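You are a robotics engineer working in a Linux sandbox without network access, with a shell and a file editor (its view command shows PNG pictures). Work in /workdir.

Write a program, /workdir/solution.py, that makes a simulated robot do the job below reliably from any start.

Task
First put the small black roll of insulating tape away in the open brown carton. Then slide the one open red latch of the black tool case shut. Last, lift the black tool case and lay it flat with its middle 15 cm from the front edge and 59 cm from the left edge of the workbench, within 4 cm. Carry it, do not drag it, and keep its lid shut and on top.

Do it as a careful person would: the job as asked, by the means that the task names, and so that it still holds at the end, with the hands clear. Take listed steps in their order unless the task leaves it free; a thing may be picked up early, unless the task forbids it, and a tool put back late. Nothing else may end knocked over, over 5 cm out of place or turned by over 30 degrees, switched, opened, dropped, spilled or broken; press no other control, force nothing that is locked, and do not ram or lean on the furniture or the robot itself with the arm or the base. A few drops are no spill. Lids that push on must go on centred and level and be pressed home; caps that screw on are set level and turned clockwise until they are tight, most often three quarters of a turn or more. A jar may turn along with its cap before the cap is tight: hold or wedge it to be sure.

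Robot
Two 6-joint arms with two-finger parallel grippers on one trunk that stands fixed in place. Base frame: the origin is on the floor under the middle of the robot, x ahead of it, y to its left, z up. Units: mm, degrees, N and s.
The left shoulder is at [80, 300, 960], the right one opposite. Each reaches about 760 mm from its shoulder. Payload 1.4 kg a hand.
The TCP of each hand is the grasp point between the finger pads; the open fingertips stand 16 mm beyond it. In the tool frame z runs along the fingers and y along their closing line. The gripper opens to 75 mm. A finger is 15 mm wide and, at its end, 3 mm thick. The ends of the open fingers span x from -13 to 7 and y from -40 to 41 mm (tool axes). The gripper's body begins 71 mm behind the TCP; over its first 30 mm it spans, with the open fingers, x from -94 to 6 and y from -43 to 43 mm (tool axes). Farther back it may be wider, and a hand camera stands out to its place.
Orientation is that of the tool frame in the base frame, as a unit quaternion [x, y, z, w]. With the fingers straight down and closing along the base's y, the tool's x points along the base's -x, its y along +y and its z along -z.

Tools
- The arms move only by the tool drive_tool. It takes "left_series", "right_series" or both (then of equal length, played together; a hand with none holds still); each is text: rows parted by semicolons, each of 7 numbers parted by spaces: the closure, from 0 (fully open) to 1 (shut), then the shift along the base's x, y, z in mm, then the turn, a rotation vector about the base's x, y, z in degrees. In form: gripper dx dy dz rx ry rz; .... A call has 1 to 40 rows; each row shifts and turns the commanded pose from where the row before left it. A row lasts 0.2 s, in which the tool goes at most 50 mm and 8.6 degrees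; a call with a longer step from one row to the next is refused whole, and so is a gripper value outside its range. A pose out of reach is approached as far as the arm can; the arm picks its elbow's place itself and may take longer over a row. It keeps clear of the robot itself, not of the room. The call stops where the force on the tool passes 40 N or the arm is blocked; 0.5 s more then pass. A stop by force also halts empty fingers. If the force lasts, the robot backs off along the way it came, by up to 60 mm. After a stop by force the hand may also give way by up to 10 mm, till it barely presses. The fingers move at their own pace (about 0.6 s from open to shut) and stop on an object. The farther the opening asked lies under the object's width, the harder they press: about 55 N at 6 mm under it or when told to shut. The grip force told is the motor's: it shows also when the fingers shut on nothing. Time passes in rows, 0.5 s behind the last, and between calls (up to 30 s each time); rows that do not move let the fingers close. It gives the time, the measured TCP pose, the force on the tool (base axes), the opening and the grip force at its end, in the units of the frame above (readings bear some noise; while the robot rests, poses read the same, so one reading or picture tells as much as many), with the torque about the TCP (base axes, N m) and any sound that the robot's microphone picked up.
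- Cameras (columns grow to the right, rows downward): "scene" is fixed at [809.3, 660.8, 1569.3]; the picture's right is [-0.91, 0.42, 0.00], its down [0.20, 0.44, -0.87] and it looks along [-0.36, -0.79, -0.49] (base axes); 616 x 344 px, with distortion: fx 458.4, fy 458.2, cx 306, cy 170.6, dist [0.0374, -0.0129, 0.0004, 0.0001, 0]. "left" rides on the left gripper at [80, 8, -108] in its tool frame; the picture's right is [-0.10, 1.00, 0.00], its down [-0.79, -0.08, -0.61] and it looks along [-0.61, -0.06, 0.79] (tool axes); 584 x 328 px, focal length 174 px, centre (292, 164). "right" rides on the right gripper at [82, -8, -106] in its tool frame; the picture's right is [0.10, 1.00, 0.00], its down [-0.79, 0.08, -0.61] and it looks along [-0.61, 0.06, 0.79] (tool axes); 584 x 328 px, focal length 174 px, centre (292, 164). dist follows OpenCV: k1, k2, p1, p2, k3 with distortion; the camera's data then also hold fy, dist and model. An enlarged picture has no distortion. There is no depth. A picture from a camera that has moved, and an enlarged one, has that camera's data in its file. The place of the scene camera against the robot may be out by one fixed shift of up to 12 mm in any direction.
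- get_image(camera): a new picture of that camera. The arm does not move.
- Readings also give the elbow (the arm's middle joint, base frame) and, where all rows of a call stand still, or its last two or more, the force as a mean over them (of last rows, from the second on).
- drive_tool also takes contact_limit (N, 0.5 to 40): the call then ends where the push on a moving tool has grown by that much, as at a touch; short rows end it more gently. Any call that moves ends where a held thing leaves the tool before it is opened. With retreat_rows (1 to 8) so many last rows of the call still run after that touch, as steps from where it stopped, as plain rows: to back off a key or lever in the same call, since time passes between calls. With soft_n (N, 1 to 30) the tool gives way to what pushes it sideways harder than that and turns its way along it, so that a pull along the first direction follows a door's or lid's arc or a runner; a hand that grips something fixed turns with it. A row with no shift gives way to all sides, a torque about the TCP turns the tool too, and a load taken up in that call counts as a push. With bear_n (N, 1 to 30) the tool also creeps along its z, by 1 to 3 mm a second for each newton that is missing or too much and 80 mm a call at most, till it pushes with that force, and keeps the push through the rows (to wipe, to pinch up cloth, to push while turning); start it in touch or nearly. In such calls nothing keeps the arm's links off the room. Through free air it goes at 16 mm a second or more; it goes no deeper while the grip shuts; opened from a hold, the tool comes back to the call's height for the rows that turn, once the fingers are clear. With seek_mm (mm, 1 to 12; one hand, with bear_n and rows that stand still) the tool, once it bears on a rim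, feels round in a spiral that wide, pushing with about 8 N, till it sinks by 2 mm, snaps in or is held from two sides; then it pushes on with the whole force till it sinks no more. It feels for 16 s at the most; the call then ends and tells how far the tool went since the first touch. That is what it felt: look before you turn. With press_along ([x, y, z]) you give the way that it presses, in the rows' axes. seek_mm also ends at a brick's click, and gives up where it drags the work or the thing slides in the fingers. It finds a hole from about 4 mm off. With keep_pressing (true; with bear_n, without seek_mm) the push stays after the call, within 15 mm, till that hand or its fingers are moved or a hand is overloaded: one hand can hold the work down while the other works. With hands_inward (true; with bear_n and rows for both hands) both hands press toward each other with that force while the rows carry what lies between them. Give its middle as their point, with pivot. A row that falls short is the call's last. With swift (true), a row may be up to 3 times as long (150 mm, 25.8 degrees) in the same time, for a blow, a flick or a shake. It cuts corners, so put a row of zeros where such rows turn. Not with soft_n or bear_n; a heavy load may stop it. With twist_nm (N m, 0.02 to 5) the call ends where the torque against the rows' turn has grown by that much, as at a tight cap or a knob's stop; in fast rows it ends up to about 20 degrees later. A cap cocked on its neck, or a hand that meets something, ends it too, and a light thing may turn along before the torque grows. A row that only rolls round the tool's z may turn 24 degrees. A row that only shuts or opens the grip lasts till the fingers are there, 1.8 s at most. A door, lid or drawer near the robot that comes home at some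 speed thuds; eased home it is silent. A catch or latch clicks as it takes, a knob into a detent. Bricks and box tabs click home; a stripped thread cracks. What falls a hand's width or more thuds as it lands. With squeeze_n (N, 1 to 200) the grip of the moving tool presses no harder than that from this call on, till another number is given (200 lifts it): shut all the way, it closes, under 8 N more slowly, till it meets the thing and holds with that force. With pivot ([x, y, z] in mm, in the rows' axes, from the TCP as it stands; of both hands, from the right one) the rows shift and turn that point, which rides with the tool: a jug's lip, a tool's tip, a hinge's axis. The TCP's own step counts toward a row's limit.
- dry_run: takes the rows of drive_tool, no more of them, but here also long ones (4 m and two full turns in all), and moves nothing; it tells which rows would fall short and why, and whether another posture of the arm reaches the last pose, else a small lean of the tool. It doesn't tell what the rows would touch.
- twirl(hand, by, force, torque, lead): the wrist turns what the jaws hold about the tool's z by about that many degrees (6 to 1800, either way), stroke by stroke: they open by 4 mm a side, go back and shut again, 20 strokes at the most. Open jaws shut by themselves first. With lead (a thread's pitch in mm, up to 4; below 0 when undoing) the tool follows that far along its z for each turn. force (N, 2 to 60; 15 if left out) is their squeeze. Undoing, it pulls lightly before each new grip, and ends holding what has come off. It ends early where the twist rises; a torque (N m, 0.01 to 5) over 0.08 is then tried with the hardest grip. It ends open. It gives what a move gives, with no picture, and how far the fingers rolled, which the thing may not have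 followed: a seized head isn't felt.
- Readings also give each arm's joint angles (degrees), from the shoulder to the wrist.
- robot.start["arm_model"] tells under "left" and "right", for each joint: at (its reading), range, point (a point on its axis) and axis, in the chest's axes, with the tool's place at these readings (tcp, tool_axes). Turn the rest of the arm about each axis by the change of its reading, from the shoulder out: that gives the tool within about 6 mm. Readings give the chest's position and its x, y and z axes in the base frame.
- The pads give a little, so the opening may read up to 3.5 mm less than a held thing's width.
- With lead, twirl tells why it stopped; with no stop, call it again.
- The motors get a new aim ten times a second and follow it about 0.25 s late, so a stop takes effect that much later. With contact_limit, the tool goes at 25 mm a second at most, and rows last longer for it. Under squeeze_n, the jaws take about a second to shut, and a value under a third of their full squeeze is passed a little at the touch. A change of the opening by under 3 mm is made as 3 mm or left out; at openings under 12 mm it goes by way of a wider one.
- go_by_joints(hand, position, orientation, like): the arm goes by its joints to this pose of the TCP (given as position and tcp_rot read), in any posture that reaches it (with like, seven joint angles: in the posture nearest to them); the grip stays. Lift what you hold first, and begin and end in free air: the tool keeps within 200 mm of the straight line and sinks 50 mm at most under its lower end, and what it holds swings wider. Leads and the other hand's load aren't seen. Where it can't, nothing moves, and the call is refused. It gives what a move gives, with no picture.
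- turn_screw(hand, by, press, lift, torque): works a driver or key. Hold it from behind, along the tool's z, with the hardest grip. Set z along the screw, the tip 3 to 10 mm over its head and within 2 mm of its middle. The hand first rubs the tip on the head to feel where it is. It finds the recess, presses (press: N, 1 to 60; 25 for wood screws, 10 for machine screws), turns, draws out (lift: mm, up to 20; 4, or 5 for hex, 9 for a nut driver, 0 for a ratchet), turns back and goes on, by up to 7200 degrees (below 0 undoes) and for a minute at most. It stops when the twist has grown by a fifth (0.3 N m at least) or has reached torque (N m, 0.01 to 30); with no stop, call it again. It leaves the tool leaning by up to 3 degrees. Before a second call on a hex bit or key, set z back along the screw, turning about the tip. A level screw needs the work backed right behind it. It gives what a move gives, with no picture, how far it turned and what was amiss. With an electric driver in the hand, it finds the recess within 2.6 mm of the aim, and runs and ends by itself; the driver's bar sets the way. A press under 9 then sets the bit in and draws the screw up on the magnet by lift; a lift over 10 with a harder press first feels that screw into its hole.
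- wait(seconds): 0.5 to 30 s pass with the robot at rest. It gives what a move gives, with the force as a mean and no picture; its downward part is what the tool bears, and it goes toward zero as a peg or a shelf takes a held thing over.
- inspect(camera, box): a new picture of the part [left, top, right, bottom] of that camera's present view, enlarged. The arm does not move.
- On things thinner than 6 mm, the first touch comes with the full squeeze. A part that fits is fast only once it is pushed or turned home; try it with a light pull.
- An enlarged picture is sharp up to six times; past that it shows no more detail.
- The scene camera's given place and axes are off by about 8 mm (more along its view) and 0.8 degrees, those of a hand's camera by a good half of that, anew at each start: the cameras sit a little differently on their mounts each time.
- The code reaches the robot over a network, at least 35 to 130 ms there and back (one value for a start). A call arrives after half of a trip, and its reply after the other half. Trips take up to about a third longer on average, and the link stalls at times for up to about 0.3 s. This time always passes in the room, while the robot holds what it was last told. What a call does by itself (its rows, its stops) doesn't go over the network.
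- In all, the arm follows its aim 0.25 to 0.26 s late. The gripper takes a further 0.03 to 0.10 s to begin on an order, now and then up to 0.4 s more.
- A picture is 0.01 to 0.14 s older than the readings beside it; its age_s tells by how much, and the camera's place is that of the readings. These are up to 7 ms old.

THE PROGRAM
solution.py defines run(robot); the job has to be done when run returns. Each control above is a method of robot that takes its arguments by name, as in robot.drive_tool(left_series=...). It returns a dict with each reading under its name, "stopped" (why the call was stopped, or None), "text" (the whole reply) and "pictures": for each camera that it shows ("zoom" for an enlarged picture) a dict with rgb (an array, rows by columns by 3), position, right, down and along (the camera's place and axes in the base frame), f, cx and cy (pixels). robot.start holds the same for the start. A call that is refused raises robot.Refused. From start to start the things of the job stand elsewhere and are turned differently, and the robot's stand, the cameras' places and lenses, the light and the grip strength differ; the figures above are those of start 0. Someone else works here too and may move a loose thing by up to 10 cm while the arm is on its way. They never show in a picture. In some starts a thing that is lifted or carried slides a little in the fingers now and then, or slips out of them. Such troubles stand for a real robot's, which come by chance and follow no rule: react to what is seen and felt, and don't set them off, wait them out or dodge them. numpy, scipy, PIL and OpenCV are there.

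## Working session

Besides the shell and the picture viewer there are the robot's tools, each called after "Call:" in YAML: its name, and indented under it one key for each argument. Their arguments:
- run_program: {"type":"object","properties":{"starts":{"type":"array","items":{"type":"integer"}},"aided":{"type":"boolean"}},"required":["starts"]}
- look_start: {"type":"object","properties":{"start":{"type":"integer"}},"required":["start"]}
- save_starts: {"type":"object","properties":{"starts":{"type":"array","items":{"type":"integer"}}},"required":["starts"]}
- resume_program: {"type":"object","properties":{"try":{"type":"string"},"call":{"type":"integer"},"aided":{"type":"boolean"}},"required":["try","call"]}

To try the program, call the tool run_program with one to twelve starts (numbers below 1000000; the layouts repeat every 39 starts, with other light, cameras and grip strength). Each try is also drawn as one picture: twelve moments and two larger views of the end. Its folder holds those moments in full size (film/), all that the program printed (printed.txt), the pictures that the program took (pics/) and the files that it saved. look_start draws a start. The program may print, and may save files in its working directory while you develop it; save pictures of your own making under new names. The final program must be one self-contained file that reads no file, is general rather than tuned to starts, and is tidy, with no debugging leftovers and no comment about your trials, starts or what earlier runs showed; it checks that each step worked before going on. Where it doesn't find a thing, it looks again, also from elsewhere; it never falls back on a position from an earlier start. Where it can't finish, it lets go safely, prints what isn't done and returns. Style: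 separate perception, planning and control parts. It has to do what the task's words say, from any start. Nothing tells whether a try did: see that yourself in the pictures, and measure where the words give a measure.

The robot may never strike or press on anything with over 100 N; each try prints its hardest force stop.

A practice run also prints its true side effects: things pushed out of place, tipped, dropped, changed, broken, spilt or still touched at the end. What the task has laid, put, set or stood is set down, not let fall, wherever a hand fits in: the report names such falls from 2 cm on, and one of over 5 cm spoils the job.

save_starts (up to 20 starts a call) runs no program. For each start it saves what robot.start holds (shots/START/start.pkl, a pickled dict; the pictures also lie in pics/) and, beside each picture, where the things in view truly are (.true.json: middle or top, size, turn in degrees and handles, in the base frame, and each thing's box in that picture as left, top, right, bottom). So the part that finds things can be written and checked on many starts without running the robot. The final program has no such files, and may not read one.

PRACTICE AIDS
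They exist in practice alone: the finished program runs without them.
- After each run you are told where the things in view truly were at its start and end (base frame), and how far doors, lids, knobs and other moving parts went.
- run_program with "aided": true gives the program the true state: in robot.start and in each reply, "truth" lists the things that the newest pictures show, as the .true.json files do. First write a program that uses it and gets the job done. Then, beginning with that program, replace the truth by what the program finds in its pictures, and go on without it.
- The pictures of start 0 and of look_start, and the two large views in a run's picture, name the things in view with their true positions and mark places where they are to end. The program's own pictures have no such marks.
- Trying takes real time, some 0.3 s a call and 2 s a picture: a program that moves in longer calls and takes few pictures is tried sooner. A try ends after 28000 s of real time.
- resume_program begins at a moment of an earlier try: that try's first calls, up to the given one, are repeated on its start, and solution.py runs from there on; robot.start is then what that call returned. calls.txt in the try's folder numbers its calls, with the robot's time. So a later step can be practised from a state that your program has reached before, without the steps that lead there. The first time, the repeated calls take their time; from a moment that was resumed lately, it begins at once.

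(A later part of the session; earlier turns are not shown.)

```bash
cd /workdir; cat src/g_control.py src/h_job.py
```

```text
# ======================================================================================================
# Control
# ======================================================================================================
FAST, SLOW = 36, 10         # mm a row; a row turns by a fifth as many degrees at the most
MOST_ROWS = 40
FREE_LAG = 25               # with more lag behind its aim, the hand is held up by something
FULL_SQUEEZE = 200


class Trouble(Exception):
    """A step did not go as planned."""


class Hand:
    """One arm with its gripper. The soft joints come to rest off the aim, so the aim is kept apart from the pose."""

    def __init__(self, robot, side):
        self.robot, self.side, self.arm = robot, side, Arm(robot.start, side)
        self.reading = robot.start
        self.aim, self.closure, self.clicks = self.pose, 0.0, 0

    def read(self, name):
        return np.array(self.reading[f"{self.side}_{name}"], float)

    @property
    def pose(self):
        return Pose(self.read("position"), Rotation.from_quat(self.read("tcp_rot")).as_matrix())

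    @property
    def joints(self):
        return self.read("joint angles")[self.arm.used]

    @property
    def opening(self):
        return float(self.read("gripper_width"))

    @property
    def stopped(self):
        return self.reading.get("stopped")

    def drive(self, aims, speed=FAST, **options):
        """Lead the aim through these poses. Tells whether the arm went all the way."""
        rows = []
        for last, aim in zip([self.aim, *aims], aims):
            step = np.append(aim.p - last.p, rotvec_of(aim.R @ last.R.T))
            count = int(max(np.linalg.norm(step[:3]), 5 * np.linalg.norm(step[3:])) / speed) + 1
            rows += [" ".join(f"{value:.3f}" for value in (self.closure, *step / count))] * count
        for first in range(0, len(rows), MOST_ROWS):
            series = {f"{self.side}_series": "; ".join(rows[first:first + MOST_ROWS])}
            self.reading = self.robot.drive_tool(**series, **options)
            self.clicks += "click" in str(self.reading.get("heard"))
            if self.stopped or any("out of reach" in key for key in self.reading):
                self.aim = self.pose
                return False
        self.aim = aims[-1]
        return True

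    def aims_for(self, poses):
        """The aims that lie off these poses as the present aim lies off the present pose."""
        pose = self.pose
        return [Pose(target.p + self.aim.p - pose.p, target.R @ pose.R.T @ self.aim.R) for target in poses]

    def move(self, poses, speed=FAST, tolerance=8.0, most_lag=np.inf):
        """Go through the poses, and make up for what the joints leave of the last one."""
        for _ in range(4):
            if not self.drive(self.aims_for(poses), speed) and self.stopped:
                raise Trouble(f"the arm was {self.stopped}")
            poses = poses[-1:]
            miss = np.append(poses[0].p - self.pose.p, rotvec_of(poses[0].R @ self.pose.R.T))
            if np.linalg.norm(miss) < tolerance:
                return
            if np.linalg.norm(self.aim.p - self.pose.p) > most_lag:
                raise Trouble("something holds the hand up")

    def set_opening(self, opening, squeeze=FULL_SQUEEZE):
        self.closure = float(np.clip(1 - opening / FULL_OPENING, 0, 1))
        for _ in range(3):
            if self.drive([self.aim] * 4, squeeze_n=squeeze):
                break


# ======================================================================================================
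# The job: finding things and getting about
# ======================================================================================================
TRIES = 7
CLEAR_HEIGHT = 1000
LOOK_AT = {CARTON: (vec(0, 0, 50), 280), CASE: (vec(-70, 0, 20), 320), TAPE: (vec(0, 0, 0), 260)}


class Workplace:
    """The robot and what it has seen. The right hand does the work; the left one looks at the bench's corner."""

    def __init__(self, robot):
        self.robot = robot
        self.hand, self.left = Hand(robot, "right"), Hand(robot, "left")
        self.eye, self.left_eye = HandCamera(robot, self.hand), HandCamera(robot, self.left)
        self.scene = Camera(robot, "scene")
        self.scene_error = np.zeros(3)
        self.seen = {}
        self.view = None        # the one in which the hand's camera last looked for a thing
        self.trail = []         # the hand's poses since it left free air
        self.grip = None        # the hand in the frame of the tape, while it holds it

    @contextmanager
    def attempt(self):
        """Where what is tried goes wrong, say so and back out of it."""
        try:
            yield
        except (Trouble, self.robot.Refused) as trouble:
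            print(f"Setback: {trouble}.")
            with suppress(Trouble, self.robot.Refused):
                self.retreat()
            self.hand.aim = self.hand.pose

    def find_corner(self):
        for place in ((342, 300, 1046), (320, 260, 1060), (330, 340, 1060)):
            self.left.move([Pose(vec(*place), pointing(0, 20))])
            self.left_eye.calibrate()
            guess = sighting((place[0], place[1] - 100, BENCH_HEIGHT))
            if corner := find(self.left_eye.view(), BENCH_CORNER, [guess], (60, 4, 0.3, 1.5), 6000):
                self.seen[BENCH_CORNER] = corner
                return
        raise Trouble("the workbench's corner was not found")

    def look_from_afar(self, kind):
        """Search for the thing with the scene camera. Tells whether it was found."""
        corner = self.seen[BENCH_CORNER].p + self.scene_error
        last = [self.seen[kind].p + self.scene_error] if kind in self.seen else []
        if kind is CARTON:
            found = search_carton(self.scene, corner)
        elif kind is CASE:
            found = search_case(self.scene, corner, last)
        else:
            found = search_tape(self.scene, last[0], self.seen[CASE].p[2] + self.scene_error[2])
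        if found:
            self.seen[kind] = sighting(found.p - self.scene_error, found.yaw)
        return found is not None

    def look(self, kind, spread, guesses=None):
        """Find the thing with the hand's camera, from where the hand is."""
        guesses = guesses or [self.seen[kind]]
        self.view = self.eye.view_of(kind, guesses[0].p, spread[0])
        found = find(self.view, kind, guesses, spread, 3000 if spread[0] < 40 else 12000)
        if found:
            self.seen[kind] = found
        return found

    def confirm(self, kind, spread):
        """Look again at a thing that the hand is coming close to."""
        before = self.seen[kind]
        if not self.look(kind, spread) or np.linalg.norm(self.seen[kind].p - before.p) > 30:
            raise Trouble(f"the {kind.name} is not where it was")

    def locate(self, kind, first_side=0):
        """Go and look at the thing; where it is not found, search for it and look from another side."""
        offset, distance = LOOK_AT[kind]
        for side in range(first_side, first_side + 4):
            postures = list(look_postures(self.room(), self.seen[kind].p + offset, distance, self.spheres()))
            if postures:
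                self.travel(postures[side % len(postures)])
                last = self.seen[kind]
                if kind is TAPE:
                    found = self.look(kind, (60, 5, 0, 1.5), tape_guesses(last.p, self.seen[CASE].p[2], last.lean))
                else:
                    found = self.look(kind, (22, 6, 3, 2.5), [sighting(last.p, last.yaw)])
                if found:
                    return found
            self.look_from_afar(kind)
        raise Trouble(f"the {kind.name} was not found")

    def room(self, with_case=True):
        blocks = bench_blocks(self.seen[BENCH_CORNER].p) + carton_blocks(self.seen[CARTON].pose)
        return Room(self.hand.arm, blocks + (case_blocks(self.seen[CASE].pose) if with_case else []))

    def spheres(self):
        hand = hand_spheres(self.hand.opening)
        return holding_tape(hand, self.grip) if self.grip else hand

    def travel(self, joints):
        """Go through free air."""
        path = self.room().route(self.hand.joints, joints, self.spheres())
        if path is None:
            raise Trouble("the arm found no free way")
        self.trail = []
        self.hand.move([self.hand.arm.pose(step) for step in path[1:]])

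    def travel_to(self, pose):
        self.travel(self.hand.arm.nearest(pose)[0])

    def advance(self, pose, tolerance):
        """Go on slowly, close to things."""
        self.trail.append(self.hand.pose)
        self.hand.move([pose], SLOW, tolerance, FREE_LAG)

    def retreat(self):
        """Go back into free air the way the hand came."""
        trail, self.trail = self.trail, []
        if trail:
            self.hand.move(trail[::-1], 1.5 * SLOW)

    def home_in(self, kind, pose_at, distances, spread):
        """Come at the thing, looking again at each distance. pose_at gives the hand's pose for a sighting there."""
        def goal(distance):
            return self.seen[kind].as_read(pose_at(self.seen[kind], distance))

        self.travel_to(goal(distances[0]))
        for distance in distances[1:]:
            self.confirm(kind, spread)
            self.advance(goal(distance), 3 if distance else 1.5)
            spread = (4, 4, min(spread[2], 1), 1)


def survey(place):
    for _ in range(3):
        with place.attempt():
            for hand in (place.hand, place.left):
                hand.move([hand.pose.shifted(Z * max(0, CLEAR_HEIGHT - hand.pose.p[2]))])
            place.eye.calibrate()
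            place.find_corner()
            for kind in (CASE, CARTON):
                if not place.look_from_afar(kind):
                    raise Trouble(f"the {kind.name} was not found")
            rough = place.seen[CASE]
            place.scene_error = place.scene_error + rough.p - place.locate(CASE).p
            place.look_from_afar(CARTON)
            return True
    return False


# ======================================================================================================
# The job: the tape
# ======================================================================================================
TAPE_SQUEEZE = 25
STEEPEST_SETTING_TILT = 46      # with more, the hand's camera would meet the bench


def stow_tape(place):
    for _ in range(TRIES):
        with place.attempt():
            if place.grip:
                place.look_from_afar(CARTON)
                set_down_near(place)
            carton = place.locate(CARTON, 1)
            if TAPE in place.seen and tape_lies_in(place.view, carton):
                return True
            stowing, _ = plan_stowing(place.room(), carton)
            place.seen.setdefault(TAPE, sighting(place.seen[CASE].p + CASE_HALF[2] * Z))
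            place.locate(TAPE)
            if not take_by_wall(place, stowing):
                take_from_outside(place)
                set_down_near(place)
                place.locate(TAPE)
                if not take_by_wall(place, stowing):
                    raise Trouble("the tape cannot be taken by its wall")
            lower_into_carton(place, stowing)
    if place.grip:
        with place.attempt():
            set_down_near(place)
    return False


def take(place, grips, opening, widths, distances):
    """Take the tape with the first grip that is in reach. Tells whether there was one."""
    hand, tape = place.hand, place.seen[TAPE]
    grip = grip_in_reach(place.room(), tape, grips, hand_spheres(opening))
    if grip is None:
        return False
    hand.set_opening(opening)
    place.home_in(TAPE, lambda seen, distance: grip.shifted(seen.p).backed(distance), distances, (10, 7, 0, 1.5))
    hand.set_opening(0, TAPE_SQUEEZE)
    if not widths[0] < hand.opening < widths[1]:
        hand.set_opening(opening)
        raise Trouble("the fingers missed the tape")
    place.grip = Pose(np.zeros(3), turn(-Z * bearing(grip.R[:, 1]) + 90 * Z)) @ grip
    place.trail = [hand.pose.backed(15).shifted(20 * Z)]
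    place.retreat()
    return True


def check_hold(place):
    if place.hand.opening < 5:
        place.grip, place.seen[TAPE] = None, sighting((*place.hand.pose.p[:2], BENCH_HEIGHT))
        raise Trouble("the tape has left the fingers")


def take_from_outside(place):
    azimuth = place.hand.arm.azimuth_to(place.seen[TAPE].p)
    grips = (outside_grip(azimuth + swing, tilt) for tilt in range(24, 70, 2) for swing in (0, 15, -15))
    if not take(place, grips, FULL_OPENING, (38, 53), (75, 35, 0)):
        raise Trouble("the tape is out of reach")


def take_by_wall(place, stowing):
    azimuth = place.hand.arm.azimuth_to(place.seen[TAPE].p)
    grips = (wall_grip(azimuth + swing, stowing.values[0], stowing.side) for swing in (0, 25, -25, 50, -50))
    return take(place, grips, WALL_OPENING, (7, 19), (60, 26, 0))


def set_down_near(place):
    """Set the tape down near the bench's front, where the hand can stand upright over it."""
    hand = place.hand
    check_hold(place)
    tilt = np.degrees(np.arccos(-place.grip.R[2, 2]))
    slant = turn(Y * max(0, tilt - STEEPEST_SETTING_TILT))
    spot = free_spot(place.room(), place.seen[BENCH_CORNER].p)
    pose = Pose(spot, turn(Z * hand.arm.azimuth_to(spot)) @ slant) @ place.grip
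    place.travel_to(pose.shifted(35 * Z))
    check_hold(place)
    hand.move([pose.shifted(-7 * Z)], SLOW)
    hand.set_opening(hand.opening + 22)
    place.grip, place.seen[TAPE] = None, sighting(spot)
    hand.move([hand.pose.backed(25).shifted(35 * Z)])


def lower_into_carton(place, stowing):
    hand, grip = place.hand, stowing.grip
    check_hold(place)
    way, _ = stowing.entry(hand.arm, place.seen[CARTON], grip)
    place.travel(way[0])
    for stage, spread in ((1, (12, 7, 3, 2.5)), (2, (4, 4, 1, 1.5)), (3, (3, 3, 1, 1))):
        check_hold(place)
        place.confirm(CARTON, spread)
        stowing, gap = plan_stowing(place.room(), place.seen[CARTON], stowing, grip)
        if gap < 0:
            raise Trouble("there is no room for the hand in the carton")
        way, _ = stowing.entry(hand.arm, place.seen[CARTON], grip)
        place.advance(hand.arm.pose(way[stage]), 2)
    hand.set_opening(RELEASE_OPENING)
    place.grip, place.seen[TAPE] = None, sighting(hand.pose.p)
    place.retreat()


# ======================================================================================================
# The job: the latch
# ======================================================================================================
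THUMB_PRESS, THUMB_DRAG = 4.5, 3.5      # N, into the latch's face and along it


def shut_latch(place):
    sides, viewpoint, press = (1, -1), 0, THUMB_PRESS
    for _ in range(TRIES):
        with place.attempt():
            case = place.locate(CASE, viewpoint)
            found = {side: seen for side in sides if (seen := latch_slide(place.eye, case, side))}
            side = max(found, key=lambda side: found[side][0], default=None)
            if side and found[side][0] > (8 if place.hand.clicks or len(sides) > 1 else 3):
                sides, (slide, place.seen[LATCHES[side]]) = (side,), found[side]
                push_latch(place, side, slide, press)
                press = min(press + 1, 7.5)
            elif len(found) == len(sides):
                return True
            else:
                viewpoint += 2
    return False


def push_latch(place, side, slide, press):
    """Slide the latch by friction, as with a thumb."""
    hand, kind = place.hand, LATCHES[side]
    R = next(thumb_turns(place.room(False), place.seen[CASE], place.seen[kind], side), None)
    if R is None:
        raise Trouble("there is no room for the hand at the latch")

    def thumb(*at):
        return place.seen[kind].as_read(place.seen[kind].pose @ thumb_pose(side, R, *at))

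    hand.set_opening(0, 20)
    place.travel_to(thumb(6, 25, 45))
    for at, spread in ((THUMB_NEAR, (9, 7, 0.5, 1.5)), ((6, 0), (3, 3, 0.5, 0.7))):
        place.confirm(kind, spread)
        place.advance(thumb(*at), 2.5)
    _, way, normal = (place.seen[kind].pose.R @ part for part in latch_track(side))
    start = hand.aim
    stroke = [(-3 * normal, -press * normal), (-3 * normal - (slide + 8) * way, -press * normal - THUMB_DRAG * way)]
    hand.drive([hand.arm.straining(start.shifted(shift), force, 16 * Z) for shift, force in stroke], SLOW / 2)
    hand.drive([start.shifted(hand.pose.p - start.p + 8 * normal)])
    place.trail = [thumb(-10, 25, 45)]
    place.retreat()


# ======================================================================================================
# The job: the case
# ======================================================================================================
CASE_WEIGHT = 9.3
EAR_PUSH = 28           # how far the aim goes toward the ear, for the finger to lie against it
CLOSE_ENOUGH = 20


def move_case(place):
    for attempt in range(TRIES):
        with place.attempt():
            case = place.locate(CASE, 1 - attempt % 2)
            goal = case_goal(place.room(False), place.seen[BENCH_CORNER].p)
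            if np.linalg.norm((case.p - goal)[:2]) < CLOSE_ENOUGH:
                return True
            try:
                take_case(place)
                carry_case(place, goal)
            finally:
                let_go_of_case(place)
    return False


def take_case(place):
    """Pinch the handle with a finger against the ear. The tall ear keeps the case from swinging down."""
    hand = place.hand
    tilt = least_tilt(hand.arm, place.seen[CASE], place.seen[CASE].pose, HANDLE_ROOT)
    hand.set_opening(CASE_OPENING)
    place.home_in(CASE, lambda seen, height: seen.pose @ raised(case_grip(HANDLE_ROOT, tilt), height),
                  (95, 65, 0), (10, 7, 2, 2))
    hand.drive([hand.aim.shifted(EAR_PUSH * place.seen[CASE].pose.R[:, 1])], SLOW)
    place.trail = []


def carry_case(place, goal):
    hand, case = place.hand, place.seen[CASE]
    held_at, middle = case.pose.local(hand.pose.p), hand.pose.local(case.p)

    def holding(station, height):
        at = held_at + height * Z
        return case.as_read(station @ case_grip(at, least_tilt(hand.arm, case, station, at)))

    def bearing_it(pose):
        return hand.arm.straining(pose, CASE_WEIGHT * Z, middle)

    for squeeze in (15, FULL_SQUEEZE):
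        hand.set_opening(0, squeeze)
    rep(place, 'shut')
    if not 17 < hand.opening < 27:
        raise Trouble("the fingers missed the handle")
    stations = carry_stations(case, goal)
    if not hand.drive([bearing_it(holding(*stop)) for stop in ((case.pose, 0), stations[0])], 2 * SLOW):
        raise Trouble("the case could not be lifted")
    for station, height in stations:
        hand.move([holding(station, height)], 1.5 * SLOW)
        place.seen[CASE] = sighting(station.p, bearing(station.R[:, 0]))
        clearance = clearance_of_held_case(place.eye, case, station.shifted(height * Z))
        rep(place, 'cl%.0f' % clearance)
        if clearance < 4:
            break
    rest = holding(station, 0)
    hand.drive([bearing_it(rest), rest], 1.5 * SLOW)
    rep(place, 'down')
    if clearance < 4:
        raise Trouble("the case sags in the fingers")


def let_go_of_case(place):
    hand = place.hand
    if not place.trail and hand.pose.p[2] < CLEAR_HEIGHT:
        hand.set_opening(CASE_OPENING)
        free = hand.pose.shifted(-7 * place.seen[CASE].pose.R[:, 1])
        place.trail = [raised(free, 95), free]
    place.retreat()


STEPS = ((survey, "finding the things"), (stow_tape, "putting the tape in the carton"),
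         (shut_latch, "shutting the latch"), (move_case, "carrying the case to its place"))


def run(robot):
    place = Workplace(robot)
    for index, (step, _) in enumerate(STEPS):
        if not step(place):
            print("Not done:", "; ".join(words for _, words in STEPS[index:]))
            return
    print("Done.")
```

```bash
cd /workdir; ls runs | tail -20; cat dev/lib.py; cat dev/pc.py dev/sf.py; python3 dev/pc.py 030_start20 22 37
```

```text
018_start39
019_start39
019_start40
019_start42
020_start39
020_start45
021_start39
022_start39
023_start39
023_start41
024_start39
025_start39
026_start39
027_start39
028_start39
029_start39
030_start20
030_start37
030_start41
030_start8
import glob,json,pickle,time,sys
for f in sorted(glob.glob('/workdir/src/[a-z]_*.py')): exec(compile(open(f).read(),f,'exec'))
np.set_printoptions(suppress=True,precision=1,linewidth=200)
def load(f):
    c=json.load(open(f[:-4]+'.json')); c['rgb']=cv2.imread(f)[...,::-1].copy(); return c
def truth(s):
    T={}
    for c in ('left','right','scene'):
        T.update({t['name']:t for t in json.load(open(f'/workdir/shots/{s%39}/pics/000_{c}.true.json'))['things']})
    return T
def start(s): return pickle.load(open(f'/workdir/shots/{s}/start.pkl','rb'))
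def draw(view,shape,s,k=2,im=None,gain=1.3,txt=''):
    if im is None: im=cv2.resize(np.clip(view.rgb[...,::-1]*gain,0,255).astype(np.uint8),None,fx=k,fy=k,interpolation=cv2.INTER_CUBIC)
    f=Fit(view,shape,s,np.ones(7)); pl=view.placed(s.values[None])
    for m in f.marks:
        px,n=f.seen(m,pl)
        for (u,v),nn in zip(px[0],n[0]):
            if abs(u)>3000 or abs(v)>3000: continue
            c=(int(round((u+.5)*k-.5)),int(round((v+.5)*k-.5)))
            cv2.circle(im,c,1,[(255,0,255),(0,255,255),(0,255,0)][m.cue.order],-1)
            if m.cue.order==1: cv2.line(im,c,(int(c[0]+4*nn.real),int(c[1]+4*nn.imag)),(0,200,255),1)
    cv2.putText(im,txt,(5,18),0,0.55,(0,255,255),1)
    return im
def sheet(ims,cols,out='/workdir/pics/a.png'):
    h=max(i.shape[0] for i in ims); w=max(i.shape[1] for i in ims)
    ims=[cv2.copyMakeBorder(i,0,h-i.shape[0],0,w-i.shape[1],0) for i in ims]
    while len(ims)%cols: ims.append(ims[0]*0)
    cv2.imwrite(out,np.vstack([np.hstack(ims[i:i+cols]) for i in range(0,len(ims),cols)]))
def tool(r,h='right'): return Pose(np.array(r[h+'_position'],float),Rotation.from_quat(r[h+'_tcp_rot']).as_matrix())
def calib(pic,T,w):
    v=View(pic); v.camera=T.inverse()@v.camera; v.pivot=v.camera.p; sh=fingers_shape(w)
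    f=best_fits(v,sh,[sighting((0,0,0))],(4,4,4,0,.3,.3,.3),tries=1500,blur_mm=3,keep=3)[0]
    (p,),(Rm,)=v.placed(f.values[None]); return Pose(p,Rm).inverse(),f
def hview(pic,T,w,fix):
    v=View(pic,T.p); v.camera=T@fix@T.inverse()@v.camera; v.hide([T.apply(s) for s in gripper_solids(w)]); return v
def handpics(d,h='right'):
    L=pickle.load(open(d+'/log.pkl','rb')); out=[]; r=None
    for i,x in enumerate(L):
        if h+'_position' in x: r=x
        for k,p in x.get('pictures',{}).items():
            if np.linalg.norm(np.array(p['position'])-r[h+'_position'])<150: out.append((i,k,p,tool(r,h),r[h+'_gripper_width']))
    return out
def lastrun(s): return sorted(glob.glob(f'/workdir/runs/*_start{s}'))[-1]
def fits(d):
    out=[]
    for e in pickle.load(open(d+'/log.pkl','rb')):
        if e[0]!='fit': continue
        _,call,name,v,g,spread,val,m,t=e
        V=View(dict(rgb=v['rgb'],position=v['camera'][0],right=v['camera'][1][:,0],down=v['camera'][1][:,1],along=v['camera'][1][:,2],f=v['focal'][0],fy=v['focal'][1],cx=v['centre'][0],cy=v['centre'][1],dist=v['radial']),v['pivot'])
        V.clear=v['clear'].astype(np.float32)
        kind=[k for k in [*globals().values(),LATCHES[1]] if isinstance(k,Kind) and k.name==name][0]
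        out.append(dict(call=call,kind=kind,view=V,guesses=[Sighting(x) for x in g],spread=spread,found=Sighting(val,m),truth=t))
    return out
def calls(d): return {e[1]:dict(e[4],_n=e[2],_k=e[3]) for e in pickle.load(open(d+'/log.pkl','rb')) if e[0]=='call'}
# pc.py RUN a b : print calls
exec(open('/workdir/dev/lib.py').read())
d=lastrun(sys.argv[1]) if sys.argv[1].isdigit() else '/workdir/runs/'+sys.argv[1]
C=calls(d); F={}
for f in fits(d): F.setdefault(f['call'],[]).append(f)
for i in range(int(sys.argv[2]),int(sys.argv[3])+1):
    if i not in C: continue
    c=C[i]
    if 'right_series' in c['_k']:
        rows=np.array([r.split() for r in c['_k']['right_series'].split(';')],float); T=tool(c)
        print(i,'n%d'%len(rows),np.round(rows[:,1:].sum(0)).astype(int).tolist(),'p',np.round(T.p).astype(int).tolist(),'t%.0f'%np.degrees(np.arccos(-T.R[2,2])),'q',np.round(np.delete(c['right_joint angles'],2)).astype(int).tolist(),'F',np.round(c['right_ft_force']).astype(int).tolist(),'w',c['right_gripper_width'],(c['stopped'] or '')[8:60],'OOR' if any('out of reach' in k for k in c) else '')
    for f in F.get(i,[]): print(i,'  fit',f['kind'].name,f['found'].values,'m%.2f'%f['found'].match,f['truth'] and f['truth']['centre'])
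# sf.py START calls(comma or a-b) [cols] [scale]: show fits / pictures of these calls
exec(open('/workdir/dev/lib.py').read())
d=lastrun(sys.argv[1]) if sys.argv[1].isdigit() else '/workdir/runs/'+sys.argv[1]
want=[]
for x in sys.argv[2].split(','):
    a=x.split('-'); want+=list(range(int(a[0]),int(a[-1])+1))
k=float(sys.argv[4]) if len(sys.argv)>4 else .8
F={f['call']:f for f in fits(d)}; ims=[]; C=calls(d)
for c in want:
    if c in F: f=F[c]; ims.append(draw(f['view'],f['kind'].shape,f['found'],k,txt='%d %.2f'%(c,f['found'].match)))
    else:
        for p in C.get(c,{}).get('pictures',{}).values():
            im=cv2.resize(cv2.convertScaleAbs(cv2.imdecode(p['rgb'],1)[...,::-1].copy(),alpha=1.3),None,fx=k,fy=k,interpolation=cv2.INTER_AREA if k<1 else cv2.INTER_CUBIC); cv2.putText(im,str(c),(5,18),0,.55,(0,255,255),1); ims.append(im)
sheet(ims,int(sys.argv[3]) if len(sys.argv)>3 else 3); print(len(ims))
22 n1 [2, 1, -2, 0, 0, 0] p [641, -416, 1022] t53 q [-11, 37, 60, 30, 91, -1] F [2, -1, 1] w 75.0  
23   fit tape [ 671.8 -419.6  991.7    0.    -2.4   -2.4    0. ] m0.45 [670.0, -420.0, 984.0]
24 n4 [25, -2, -22, 0, 0, 0] p [666, -421, 1000] t53 q [-11, 44, 54, 30, 92, -1] F [-10, 1, -2] w 75.0  
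25 n1 [0, 3, 0, 0, 0, 0] p [667, -418, 1000] t53 q [-10, 44, 53, 30, 92, -1] F [0, 0, 1] w 75.0  
26 n1 [-1, -1, -1, 0, 0, 0] p [668, -418, 1000] t53 q [-10, 44, 54, 29, 92, -1] F [5, 0, 3] w 75.0  
27 n1 [-2, 0, 0, 0, 0, 0] p [667, -419, 1000] t53 q [-10, 44, 54, 30, 92, -1] F [-8, 2, -2] w 75.0  
28 n4 [0, 0, 0, 0, 0, 0] p [667, -418, 1000] t53 q [-10, 44, 54, 29, 92, -1] F [-3, 1, 0] w 46.8  
29 n3 [-12, 3, 29, 0, 0, 0] p [652, -416, 1008] t50 q [-10, 42, 52, 35, 92, -1] F [1, 0, -3] w 46.8  
30 n2 [3, 0, 21, -1, -3, 0] p [655, -416, 1031] t53 q [-10, 41, 51, 35, 92, -1] F [-8, 1, -4] w 46.8  
31 n40 [-234, 69, -67, 3, 5, 4] p [421, -348, 976] t48 q [-8, -12, 127, 16, 90, 0] F [3, -2, 1] w 46.8  
32 n2 [-15, 7, -12, 0, 1, 1] p [405, -339, 964] t47 q [-6, -14, 131, 16, 90, 0] F [5, -1, 1] w 46.8  
33 n1 [0, 0, -12, 0, 1, 0] p [406, -339, 956] t47 q [-6, -14, 132, 15, 90, 0] F [1, -1, 2] w 46.8  
34 n5 [0, 0, -46, 0, 1, 0] p [407, -340, 922] t47 q [-7, -11, 138, 5, 90, 0] F [-6, 0, 12] w 46.8  
35 n2 [-2, 1, -13, 0, 1, 0] p [416, -341, 923] t49 q [-6, -10, 138, 2, 90, 0] F [-2, 0, 0] w 46.8 in row 2 (right hand): the force on the tool passed  
36   fit carton [474.1 -94.5 893.9 296.9   0.    0.1  -0. ] m0.51 [476.0, -126.0, 934.0]
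37 n5 [-10, 1, 29, 1, 3, 0] p [401, -339, 944] t45 q [-7, -12, 133, 15, 90, 0] F [1, 1, -2] w 46.8  
```

```bash
cd /workdir; cat runs/030_start37/printed.txt; ls runs/030_start37
```

```text
Setback: the carton was not found.
Setback: the carton was not found.
Setback: the tape is not where it was.
 #222 heard click
Not done: shutting the latch; carrying the case to its place
calls.txt
film
film.png
log.pkl
pics
printed.txt
solution.py
```

```bash
cd /workdir; python3 dev/pc.py 030_start37 1 110 | grep -E "fit|stopp|OOR|row" | cut -c1-150
```

```text
6   fit workbench's corner [350.4 189.1 897.4   0.1   1.6  -0.9   3.4] m0.24 [350.0, 200.0, 900]
9   fit workbench's corner [337.9 204.7 902.9   0.1  -1.4   1.1   2. ] m0.53 [350.0, 200.0, 900]
10   fit tool case [ 681.  -391.3  941.    -0.4    0.1    0.    -0. ] m0.48 [663.0, -385.0, 919.0]
11   fit carton [ 374.4 -422.   903.1   89.1    0.1   -0.2   -0. ] m0.14 [432.0, -164.0, 934.0]
17   fit workbench's corner [341.7 202.3 902.1   0.1  -1.2   1.7   2.4] m0.43 [350.0, 200.0, 900]
18   fit tool case [ 681.4 -391.4  941.3   -0.4    0.1    0.1   -0. ] m0.49 [663.0, -385.0, 919.0]
19   fit carton [ 297.  -463.5  902.     3.1   -0.1    0.1    0. ] m0.10 [432.0, -164.0, 934.0]
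25   fit workbench's corner [351.2 189.4 897.2   0.1   1.8  -1.1   3.5] m0.24 [350.0, 200.0, 900]
28   fit workbench's corner [337.8 204.9 903.3   0.1  -1.4   1.1   2. ] m0.50 [350.0, 200.0, 900]
29   fit tool case [ 681.5 -391.4  941.5   -0.4    0.1    0.1   -0. ] m0.48 [663.0, -385.0, 919.0]
30   fit carton [ 696.4 -181.   903.2  184.7   -0.2   -0.1   -0.1] m0.20 [432.0, -164.0, 934.0]
32   fit tool case [ 670.3 -389.2  936.4   -0.1    1.4   -0.1    0.2] m0.28 [663.0, -385.0, 919.0]
33   fit carton [ 295.4 -463.4  908.3    2.2   -0.1    0.1    0. ] m0.11 [432.0, -164.0, 934.0]
35   fit carton [ 751.6 -153.4  910.7  183.     2.6    1.9   -1.5] m0.17 [432.0, -164.0, 934.0]
36   fit carton [ 260.1 -435.9  907.8  270.    -0.     0.1    0. ] m0.12 [432.0, -164.0, 934.0]
39   fit carton [ 667.1 -166.   900.4  182.8   -2.8   -0.2   -0.4] m0.09 [432.0, -164.0, 934.0]
40   fit carton [ 447.5 -157.7  908.7  175.2   -0.1   -0.    -0. ] m0.15 [432.0, -164.0, 934.0]
43   fit carton [ 751.2 -173.7  904.7  182.9    1.9    1.1   -0.8] m0.15 [432.0, -164.0, 934.0]
44   fit carton [ 443.7 -166.3  910.   176.1    0.1   -0.1   -0. ] m0.36 [432.0, -164.0, 934.0]
46   fit carton [ 435.6 -153.   899.4  174.6   -0.8    0.9   -0.8] m0.37 [432.0, -164.0, 934.0]
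49   fit tape [ 682.9 -423.4  979.6    0.     0.4    0.1   -0. ] m0.59 [670.0, -420.0, 984.0]
52   fit tape [ 675.6 -423.6  984.1    0.     1.    -0.8   -0.1] m0.46 [670.0, -420.0, 984.0]
55   fit tape [ 673.7 -422.8  986.1    0.     1.2   -0.9   -0.1] m0.44 [670.0, -420.0, 984.0]
75   fit tape [ 406.8 -336.7  904.9   -0.     0.1   -0.4    0. ] m0.55 [405.0, -340.0, 908.0]
78   fit tape [ 381.2 -334.8  897.2   -0.     0.     0.3    0.1] m0.06 [441.0, -416.0, 908.0]
80   fit carton [ 436.8 -157.8  899.   174.7    1.1    0.9    0.1] m0.28 [432.0, -164.0, 934.0]
82   fit tape [ 445.  -416.6  902.5   -0.     0.6   -0.1   -0. ] m0.68 [441.0, -416.0, 908.0]
85   fit tape [ 443.4 -417.9  904.3   -0.     0.8   -1.5   -0.1] m0.47 [441.0, -416.0, 908.0]
87   fit tape [ 443.3 -417.7  905.    -0.     0.8   -1.8   -0.1] m0.50 [441.0, -416.0, 908.0]
96   fit carton [ 435.2 -158.8  898.4  174.3   -0.1    1.4   -0.1] m0.31 [432.0, -164.0, 934.0]
98   fit carton [ 434.5 -159.8  898.7  174.1   -0.7    1.6   -0.6] m0.35 [432.0, -164.0, 934.0]
101   fit carton [ 433.5 -160.1  898.2  174.    -0.9    1.7   -0.8] m0.35 [432.0, -164.0, 934.0]
109   fit carton [ 427.4 -153.2  903.7  174.7   -1.1   -2.6    0.4] m0.36 [432.0, -164.0, 934.0]
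```

View /workdir/runs/030_start37/film.png

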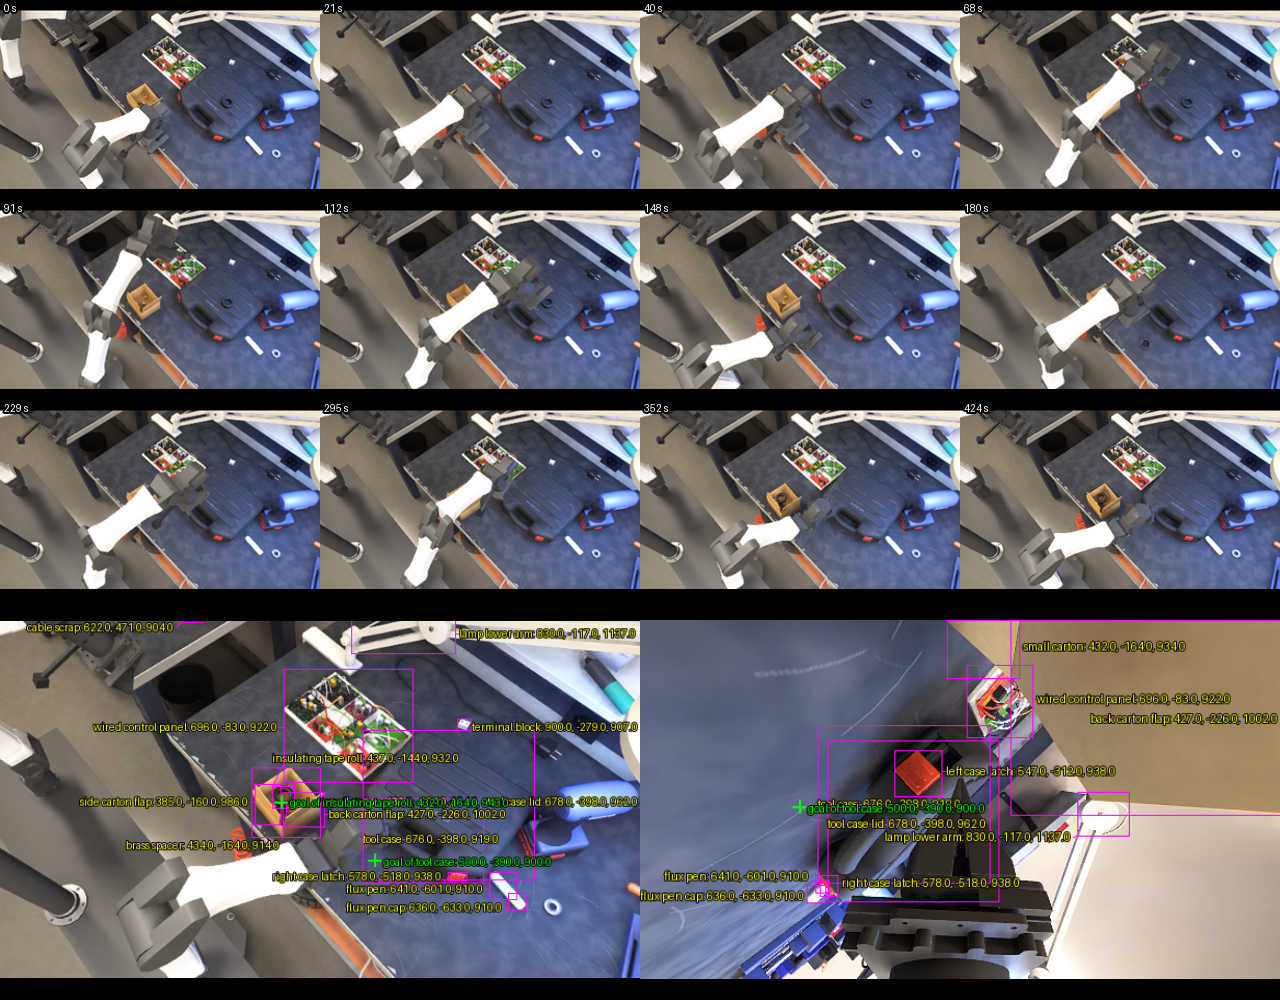

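```bash
cd /workdir; python3 dev/pc.py 030_start37 110 230 | cut -c1-150 | awk 'NR<=75'
```

```text
110 n17 [4, -190, -6, -48, -14, 51] p [487, -369, 1121] t37 q [-9, 20, 53, 71, 90, 1] F [3, 1, 3] w 22.6  
111   fit tool case [ 668.9 -388.5  934.1   -0.1    1.4   -1.     0.1] m0.26 [663.0, -385.0, 919.0]
112   fit latch [ 561.7 -257.7  935.7   -0.1    1.4   -1.     0.1] m0.45 [561.0, -258.0, 938.0]
113   fit latch [ 551.3 -498.9  932.7   -0.1    1.4   -0.9   -0. ] m0.39 [561.0, -258.0, 938.0]
114 n4 [0, 0, 0, 0, 0, 0] p [486, -370, 1124] t37 q [-9, 19, 53, 71, 90, 1] F [2, -1, 0] w 0.0  
115 n8 [45, 131, -131, 1, 12, 20] p [531, -243, 1002] t26 q [6, 32, 59, 62, 88, -2] F [4, 0, 3] w 0.0  
116 n1 [1, 4, -9, 0, 1, 1] p [531, -240, 993] t25 q [7, 33, 60, 62, 87, -3] F [0, 0, 2] w 0.0  
117   fit latch [ 555.7 -255.4  940.7   -0.1    1.9   -0.3    0.2] m0.51 [561.0, -258.0, 938.0]
118 n4 [6, -3, -30, 0, 1, 0] p [536, -240, 964] t25 q [6, 34, 65, 56, 87, -3] F [-6, 0, 0] w 0.0  
119 n1 [1, -3, 0, 0, 0, 0] p [535, -242, 960] t24 q [6, 35, 65, 57, 87, -3] F [-8, -1, -3] w 0.0  
120 n1 [1, -2, 3, 0, 0, 0] p [539, -243, 962] t25 q [6, 35, 64, 57, 86, -3] F [4, 0, 2] w 0.0  
121 n1 [-2, 0, 1, 0, 0, 0] p [537, -244, 960] t24 q [6, 35, 64, 57, 86, -3] F [-2, 0, -1] w 0.0  
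122   fit latch [ 556.  -257.2  940.6   -0.1    1.9   -0.3    0.1] m0.45 [561.0, -258.0, 938.0]
123 n2 [11, -7, -1, 0, 0, 0] p [546, -250, 965] t26 q [5, 36, 62, 57, 86, -4] F [-11, 0, -3] w 0.0  
124 n1 [1, -1, -6, 0, 1, 0] p [546, -250, 962] t25 q [5, 37, 60, 58, 86, -4] F [-11, -1, -3] w 0.0  
125 n1 [1, -1, -3, 0, 0, 0] p [546, -251, 962] t25 q [5, 37, 60, 58, 86, -4] F [-5, -1, 3] w 0.0  
126 n1 [1, 0, -3, 0, 0, 0] p [546, -251, 962] t25 q [5, 37, 60, 58, 86, -4] F [-2, 1, 3] w 0.0  
127 n18 [-3, -61, 5, -5, -3, -3] p [545, -260, 962] t28 q [2, 33, 67, 52, 82, -7] F [4, 10, 5] w 0.0  
128 n2 [-8, 58, 11, 5, 3, 3] p [539, -258, 966] t25 q [4, 35, 63, 58, 86, -4] F [-2, 0, 0] w 0.0  
129 n3 [-21, 6, 32, 0, 0, 0] p [521, -252, 992] t24 q [5, 31, 63, 62, 87, -4] F [4, 1, 0] w 0.0  
130 n8 [-36, -118, 131, -1, -14, -19] p [485, -367, 1121] t37 q [-9, 18, 55, 70, 90, 0] F [6, 1, 2] w 0.0  
131   fit tool case [ 669.9 -388.7  932.7   -0.2    1.2   -1.2   -0. ] m0.27 [664.0, -386.0, 919.0]
132   fit latch [ 559.7 -259.4  936.5   -0.2    1.4   -1.2    0.1] m0.43 [561.0, -260.0, 938.0]
133 n4 [0, 0, 0, 0, 0, 0] p [485, -367, 1121] t37 q [-9, 18, 55, 70, 90, 0] F [0, 0, 0] w 0.0  
134 n29 [41, 124, -133, 41, -16, 5] p [523, -248, 989] t61 q [-7, 10, 113, 1, 59, 32] F [4, -1, 0] w 0.0  
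135   fit latch [ 549.4 -256.   944.8   -0.2    1.4   -0.4   -0.4] m0.49 [561.0, -260.0, 938.0]
136 n3 [3, 1, -28, 0, 0, 1] p [526, -246, 970] t62 q [-6, 13, 116, -5, 59, 32] F [-2, 0, 1] w 0.0  
137 n1 [0, 0, -8, 0, 1, 0] p [526, -246, 962] t61 q [-6, 14, 116, -5, 59, 32] F [-1, 0, 0] w 0.0  
138   fit latch [ 551.1 -255.9  943.    -0.3    1.3   -0.4   -0.5] m0.46 [561.0, -260.0, 938.0]
139 n2 [12, -7, -6, 0, 0, 0] p [535, -249, 952] t60 q [-7, 16, 114, -5, 58, 31] F [-4, 2, 0] w 0.0  
140 n1 [4, -4, 4, 0, -1, 0] p [538, -252, 956] t61 q [-7, 17, 113, -5, 58, 31] F [-6, 1, -2] w 0.0  
141 n16 [3, -62, 7, -4, -4, -6] p [530, -273, 960] t63 q [-11, 16, 113, -4, 52, 28] F [2, 8, 0] w 0.0  
142 n2 [-21, 47, 0, 5, 4, 6] p [525, -271, 960] t61 q [-10, 15, 114, -3, 55, 29] F [4, -2, 0] w 0.0  
143 n3 [-16, 17, 35, 0, 0, -1] p [510, -253, 995] t61 q [-8, 8, 115, 2, 58, 30] F [4, -2, 0] w 0.0  
144 n40 [-4, -114, 130, -38, 18, -3] p [503, -364, 1129] t35 q [-9, 30, 34, 81, 89, 2] F [-7, 0, -6] w 0.0  
145 n2 [-8, -5, 5, -2, 1, 0] p [495, -368, 1132] t34 q [-9, 30, 31, 84, 90, 1] F [-6, 1, -7] w 0.0  
146   fit tool case [ 670.2 -391.4  934.8    0.6    1.2   -0.3    0.4] m0.32 [662.0, -388.0, 919.0]
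147   fit latch [ 561.5 -261.7  935.1    0.6    1.2   -0.4    0.5] m0.44 [558.0, -263.0, 938.0]
148 n4 [0, 0, 0, 0, 0, 0] p [495, -369, 1133] t34 q [-9, 30, 31, 84, 90, 1] F [-3, 0, -4] w 0.0  
149 n14 [36, 125, -140, 1, 10, 21] p [530, -248, 993] t25 q [6, 34, 59, 63, 88, -4] F [3, 0, 1] w 0.0  
150   fit latch [ 552.7 -260.6  940.8    0.6    1.8   -0.1    0.6] m0.51 [558.0, -263.0, 938.0]
151 n3 [4, -1, -30, 1, 0, 1] p [536, -246, 969] t25 q [6, 34, 63, 58, 86, -5] F [4, 0, 3] w 0.0  
152 n1 [-2, -3, -6, 0, 0, 0] p [531, -248, 955] t24 q [5, 34, 66, 56, 86, -5] F [-1, 0, 0] w 0.0  
153 n1 [2, -1, 8, 0, -1, 0] p [532, -249, 956] t24 q [5, 34, 66, 56, 86, -5] F [-2, 0, -3] w 0.0  
154 n1 [1, 0, 7, 0, -1, 0] p [535, -249, 964] t25 q [5, 34, 65, 56, 86, -5] F [2, -1, 0] w 0.0  
155   fit latch [ 553.2 -263.1  941.1    0.5    1.8   -0.     0.4] m0.46 [558.0, -263.0, 938.0]
156 n2 [9, -8, -5, 0, 0, 0] p [545, -256, 970] t26 q [4, 35, 62, 58, 86, -6] F [0, 0, -1] w 0.0  
157 n2 [-1, -1, -11, 0, 2, 0] p [543, -256, 964] t25 q [4, 36, 61, 58, 85, -6] F [-11, -1, -2] w 0.0  
158 n1 [1, -2, -5, 0, 0, 0] p [543, -256, 963] t25 q [4, 36, 62, 58, 85, -6] F [0, 1, 4] w 0.0  
159 n1 [1, -1, -4, 0, 0, 0] p [543, -256, 963] t24 q [4, 36, 61, 58, 85, -6] F [-9, -2, 1] w 0.0  
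160 n20 [7, -67, 10, -6, -5, -3] p [544, -263, 963] t29 q [2, 33, 68, 53, 80, -9] F [4, 11, 6] w 0.0  
161 n2 [-16, 68, 8, 6, 5, 3] p [536, -262, 965] t24 q [4, 35, 62, 59, 85, -6] F [-7, -2, -3] w 0.0  
162 n3 [-22, 3, 33, 0, -1, 0] p [517, -258, 990] t23 q [4, 32, 62, 64, 86, -5] F [1, 0, -1] w 0.0  
163 n1 [-3, 0, 8, 0, -1, 0] p [515, -258, 1000] t24 q [4, 30, 63, 63, 86, -5] F [2, -1, 1] w 0.0  
164 n7 [-29, -114, 124, -1, -14, -21] p [488, -368, 1124] t38 q [-9, 19, 54, 70, 90, 0] F [2, 1, -1] w 0.0  
165   fit tool case [ 669.1 -391.7  933.6    0.8    1.4   -1.     0.2] m0.28 [663.0, -388.0, 919.0]
166   fit latch [ 559.2 -262.8  935.3    0.8    1.4   -0.9    0.3] m0.43 [558.0, -263.0, 938.0]
167 n4 [0, 0, 0, 0, 0, 0] p [488, -368, 1124] t38 q [-9, 19, 54, 70, 90, 0] F [1, 0, -2] w 0.0  
168 n26 [37, 120, -136, 32, -11, 12] p [523, -253, 989] t55 q [-6, 12, 104, 14, 61, 18] F [6, -2, 1] w 0.0  
169   fit latch [ 547.9 -260.2  944.7    0.8    1.5   -0.2   -0.2] m0.49 [558.0, -263.0, 938.0]
170 n3 [2, 1, -27, 0, 0, 1] p [524, -251, 972] t56 q [-6, 14, 108, 8, 60, 18] F [1, 0, 2] w 0.0  
171 n2 [1, -1, -10, 0, 1, 0] p [524, -250, 961] t55 q [-6, 15, 108, 9, 60, 18] F [-2, -1, 2] w 0.0  
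172   fit latch [ 549.4 -260.4  942.2    0.7    1.3   -0.1   -0.4] m0.43 [558.0, -263.0, 938.0]
173 n2 [13, -7, -5, 0, 0, 0] p [536, -255, 955] t55 q [-6, 18, 105, 8, 60, 18] F [-5, 2, 0] w 0.0  
174 n1 [1, -2, 1, 0, 0, 0] p [536, -256, 956] t55 q [-6, 18, 105, 8, 60, 18] F [-4, 2, 0] w 0.0  
175 n20 [10, -72, 13, -6, -6, -6] p [532, -290, 959] t57 q [-12, 18, 105, 9, 55, 13] F [-2, 6, 1] w 0.0  
176 n2 [-23, 45, -6, 6, 6, 6] p [526, -287, 957] t54 q [-11, 17, 105, 12, 56, 14] F [5, -1, -2] w 0.0  
177 n4 [-18, 27, 38, -1, -1, -1] p [511, -261, 998] t55 q [-7, 10, 106, 16, 60, 17] F [5, -3, 1] w 0.0  
178 n26 [-27, -111, 125, -31, 11, -11] p [483, -368, 1126] t38 q [-9, 17, 56, 69, 90, 1] F [-6, 2, -6] w 0.0  
179   fit tool case [ 679.2 -406.5  932.9    5.     0.9   -0.7    2.4] m0.30 [672.0, -398.0, 919.0]
180   fit latch [ 557.3 -287.7  936.9    5.     1.1   -0.7    2.5] m0.41 [553.0, -286.0, 938.0]
181 n4 [0, 0, 0, 0, 0, 0] p [483, -368, 1126] t38 q [-9, 17, 56, 69, 90, 1] F [-5, 0, -4] w 0.0  
182 n31 [39, 99, -138, 40, -19, -6] p [522, -273, 983] t60 q [-7, 8, 118, -2, 68, 38] F [4, -1, -2] w 0.0  
183   fit latch [ 541.7 -282.4  945.1    5.     1.3   -0.     2.3] m0.54 [553.0, -286.0, 938.0]
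184 n3 [-4, 3, -21, 0, 0, 0] p [518, -270, 970] t61 q [-7, 8, 122, -8, 68, 38] F [2, -1, 3] w 0.0  
```

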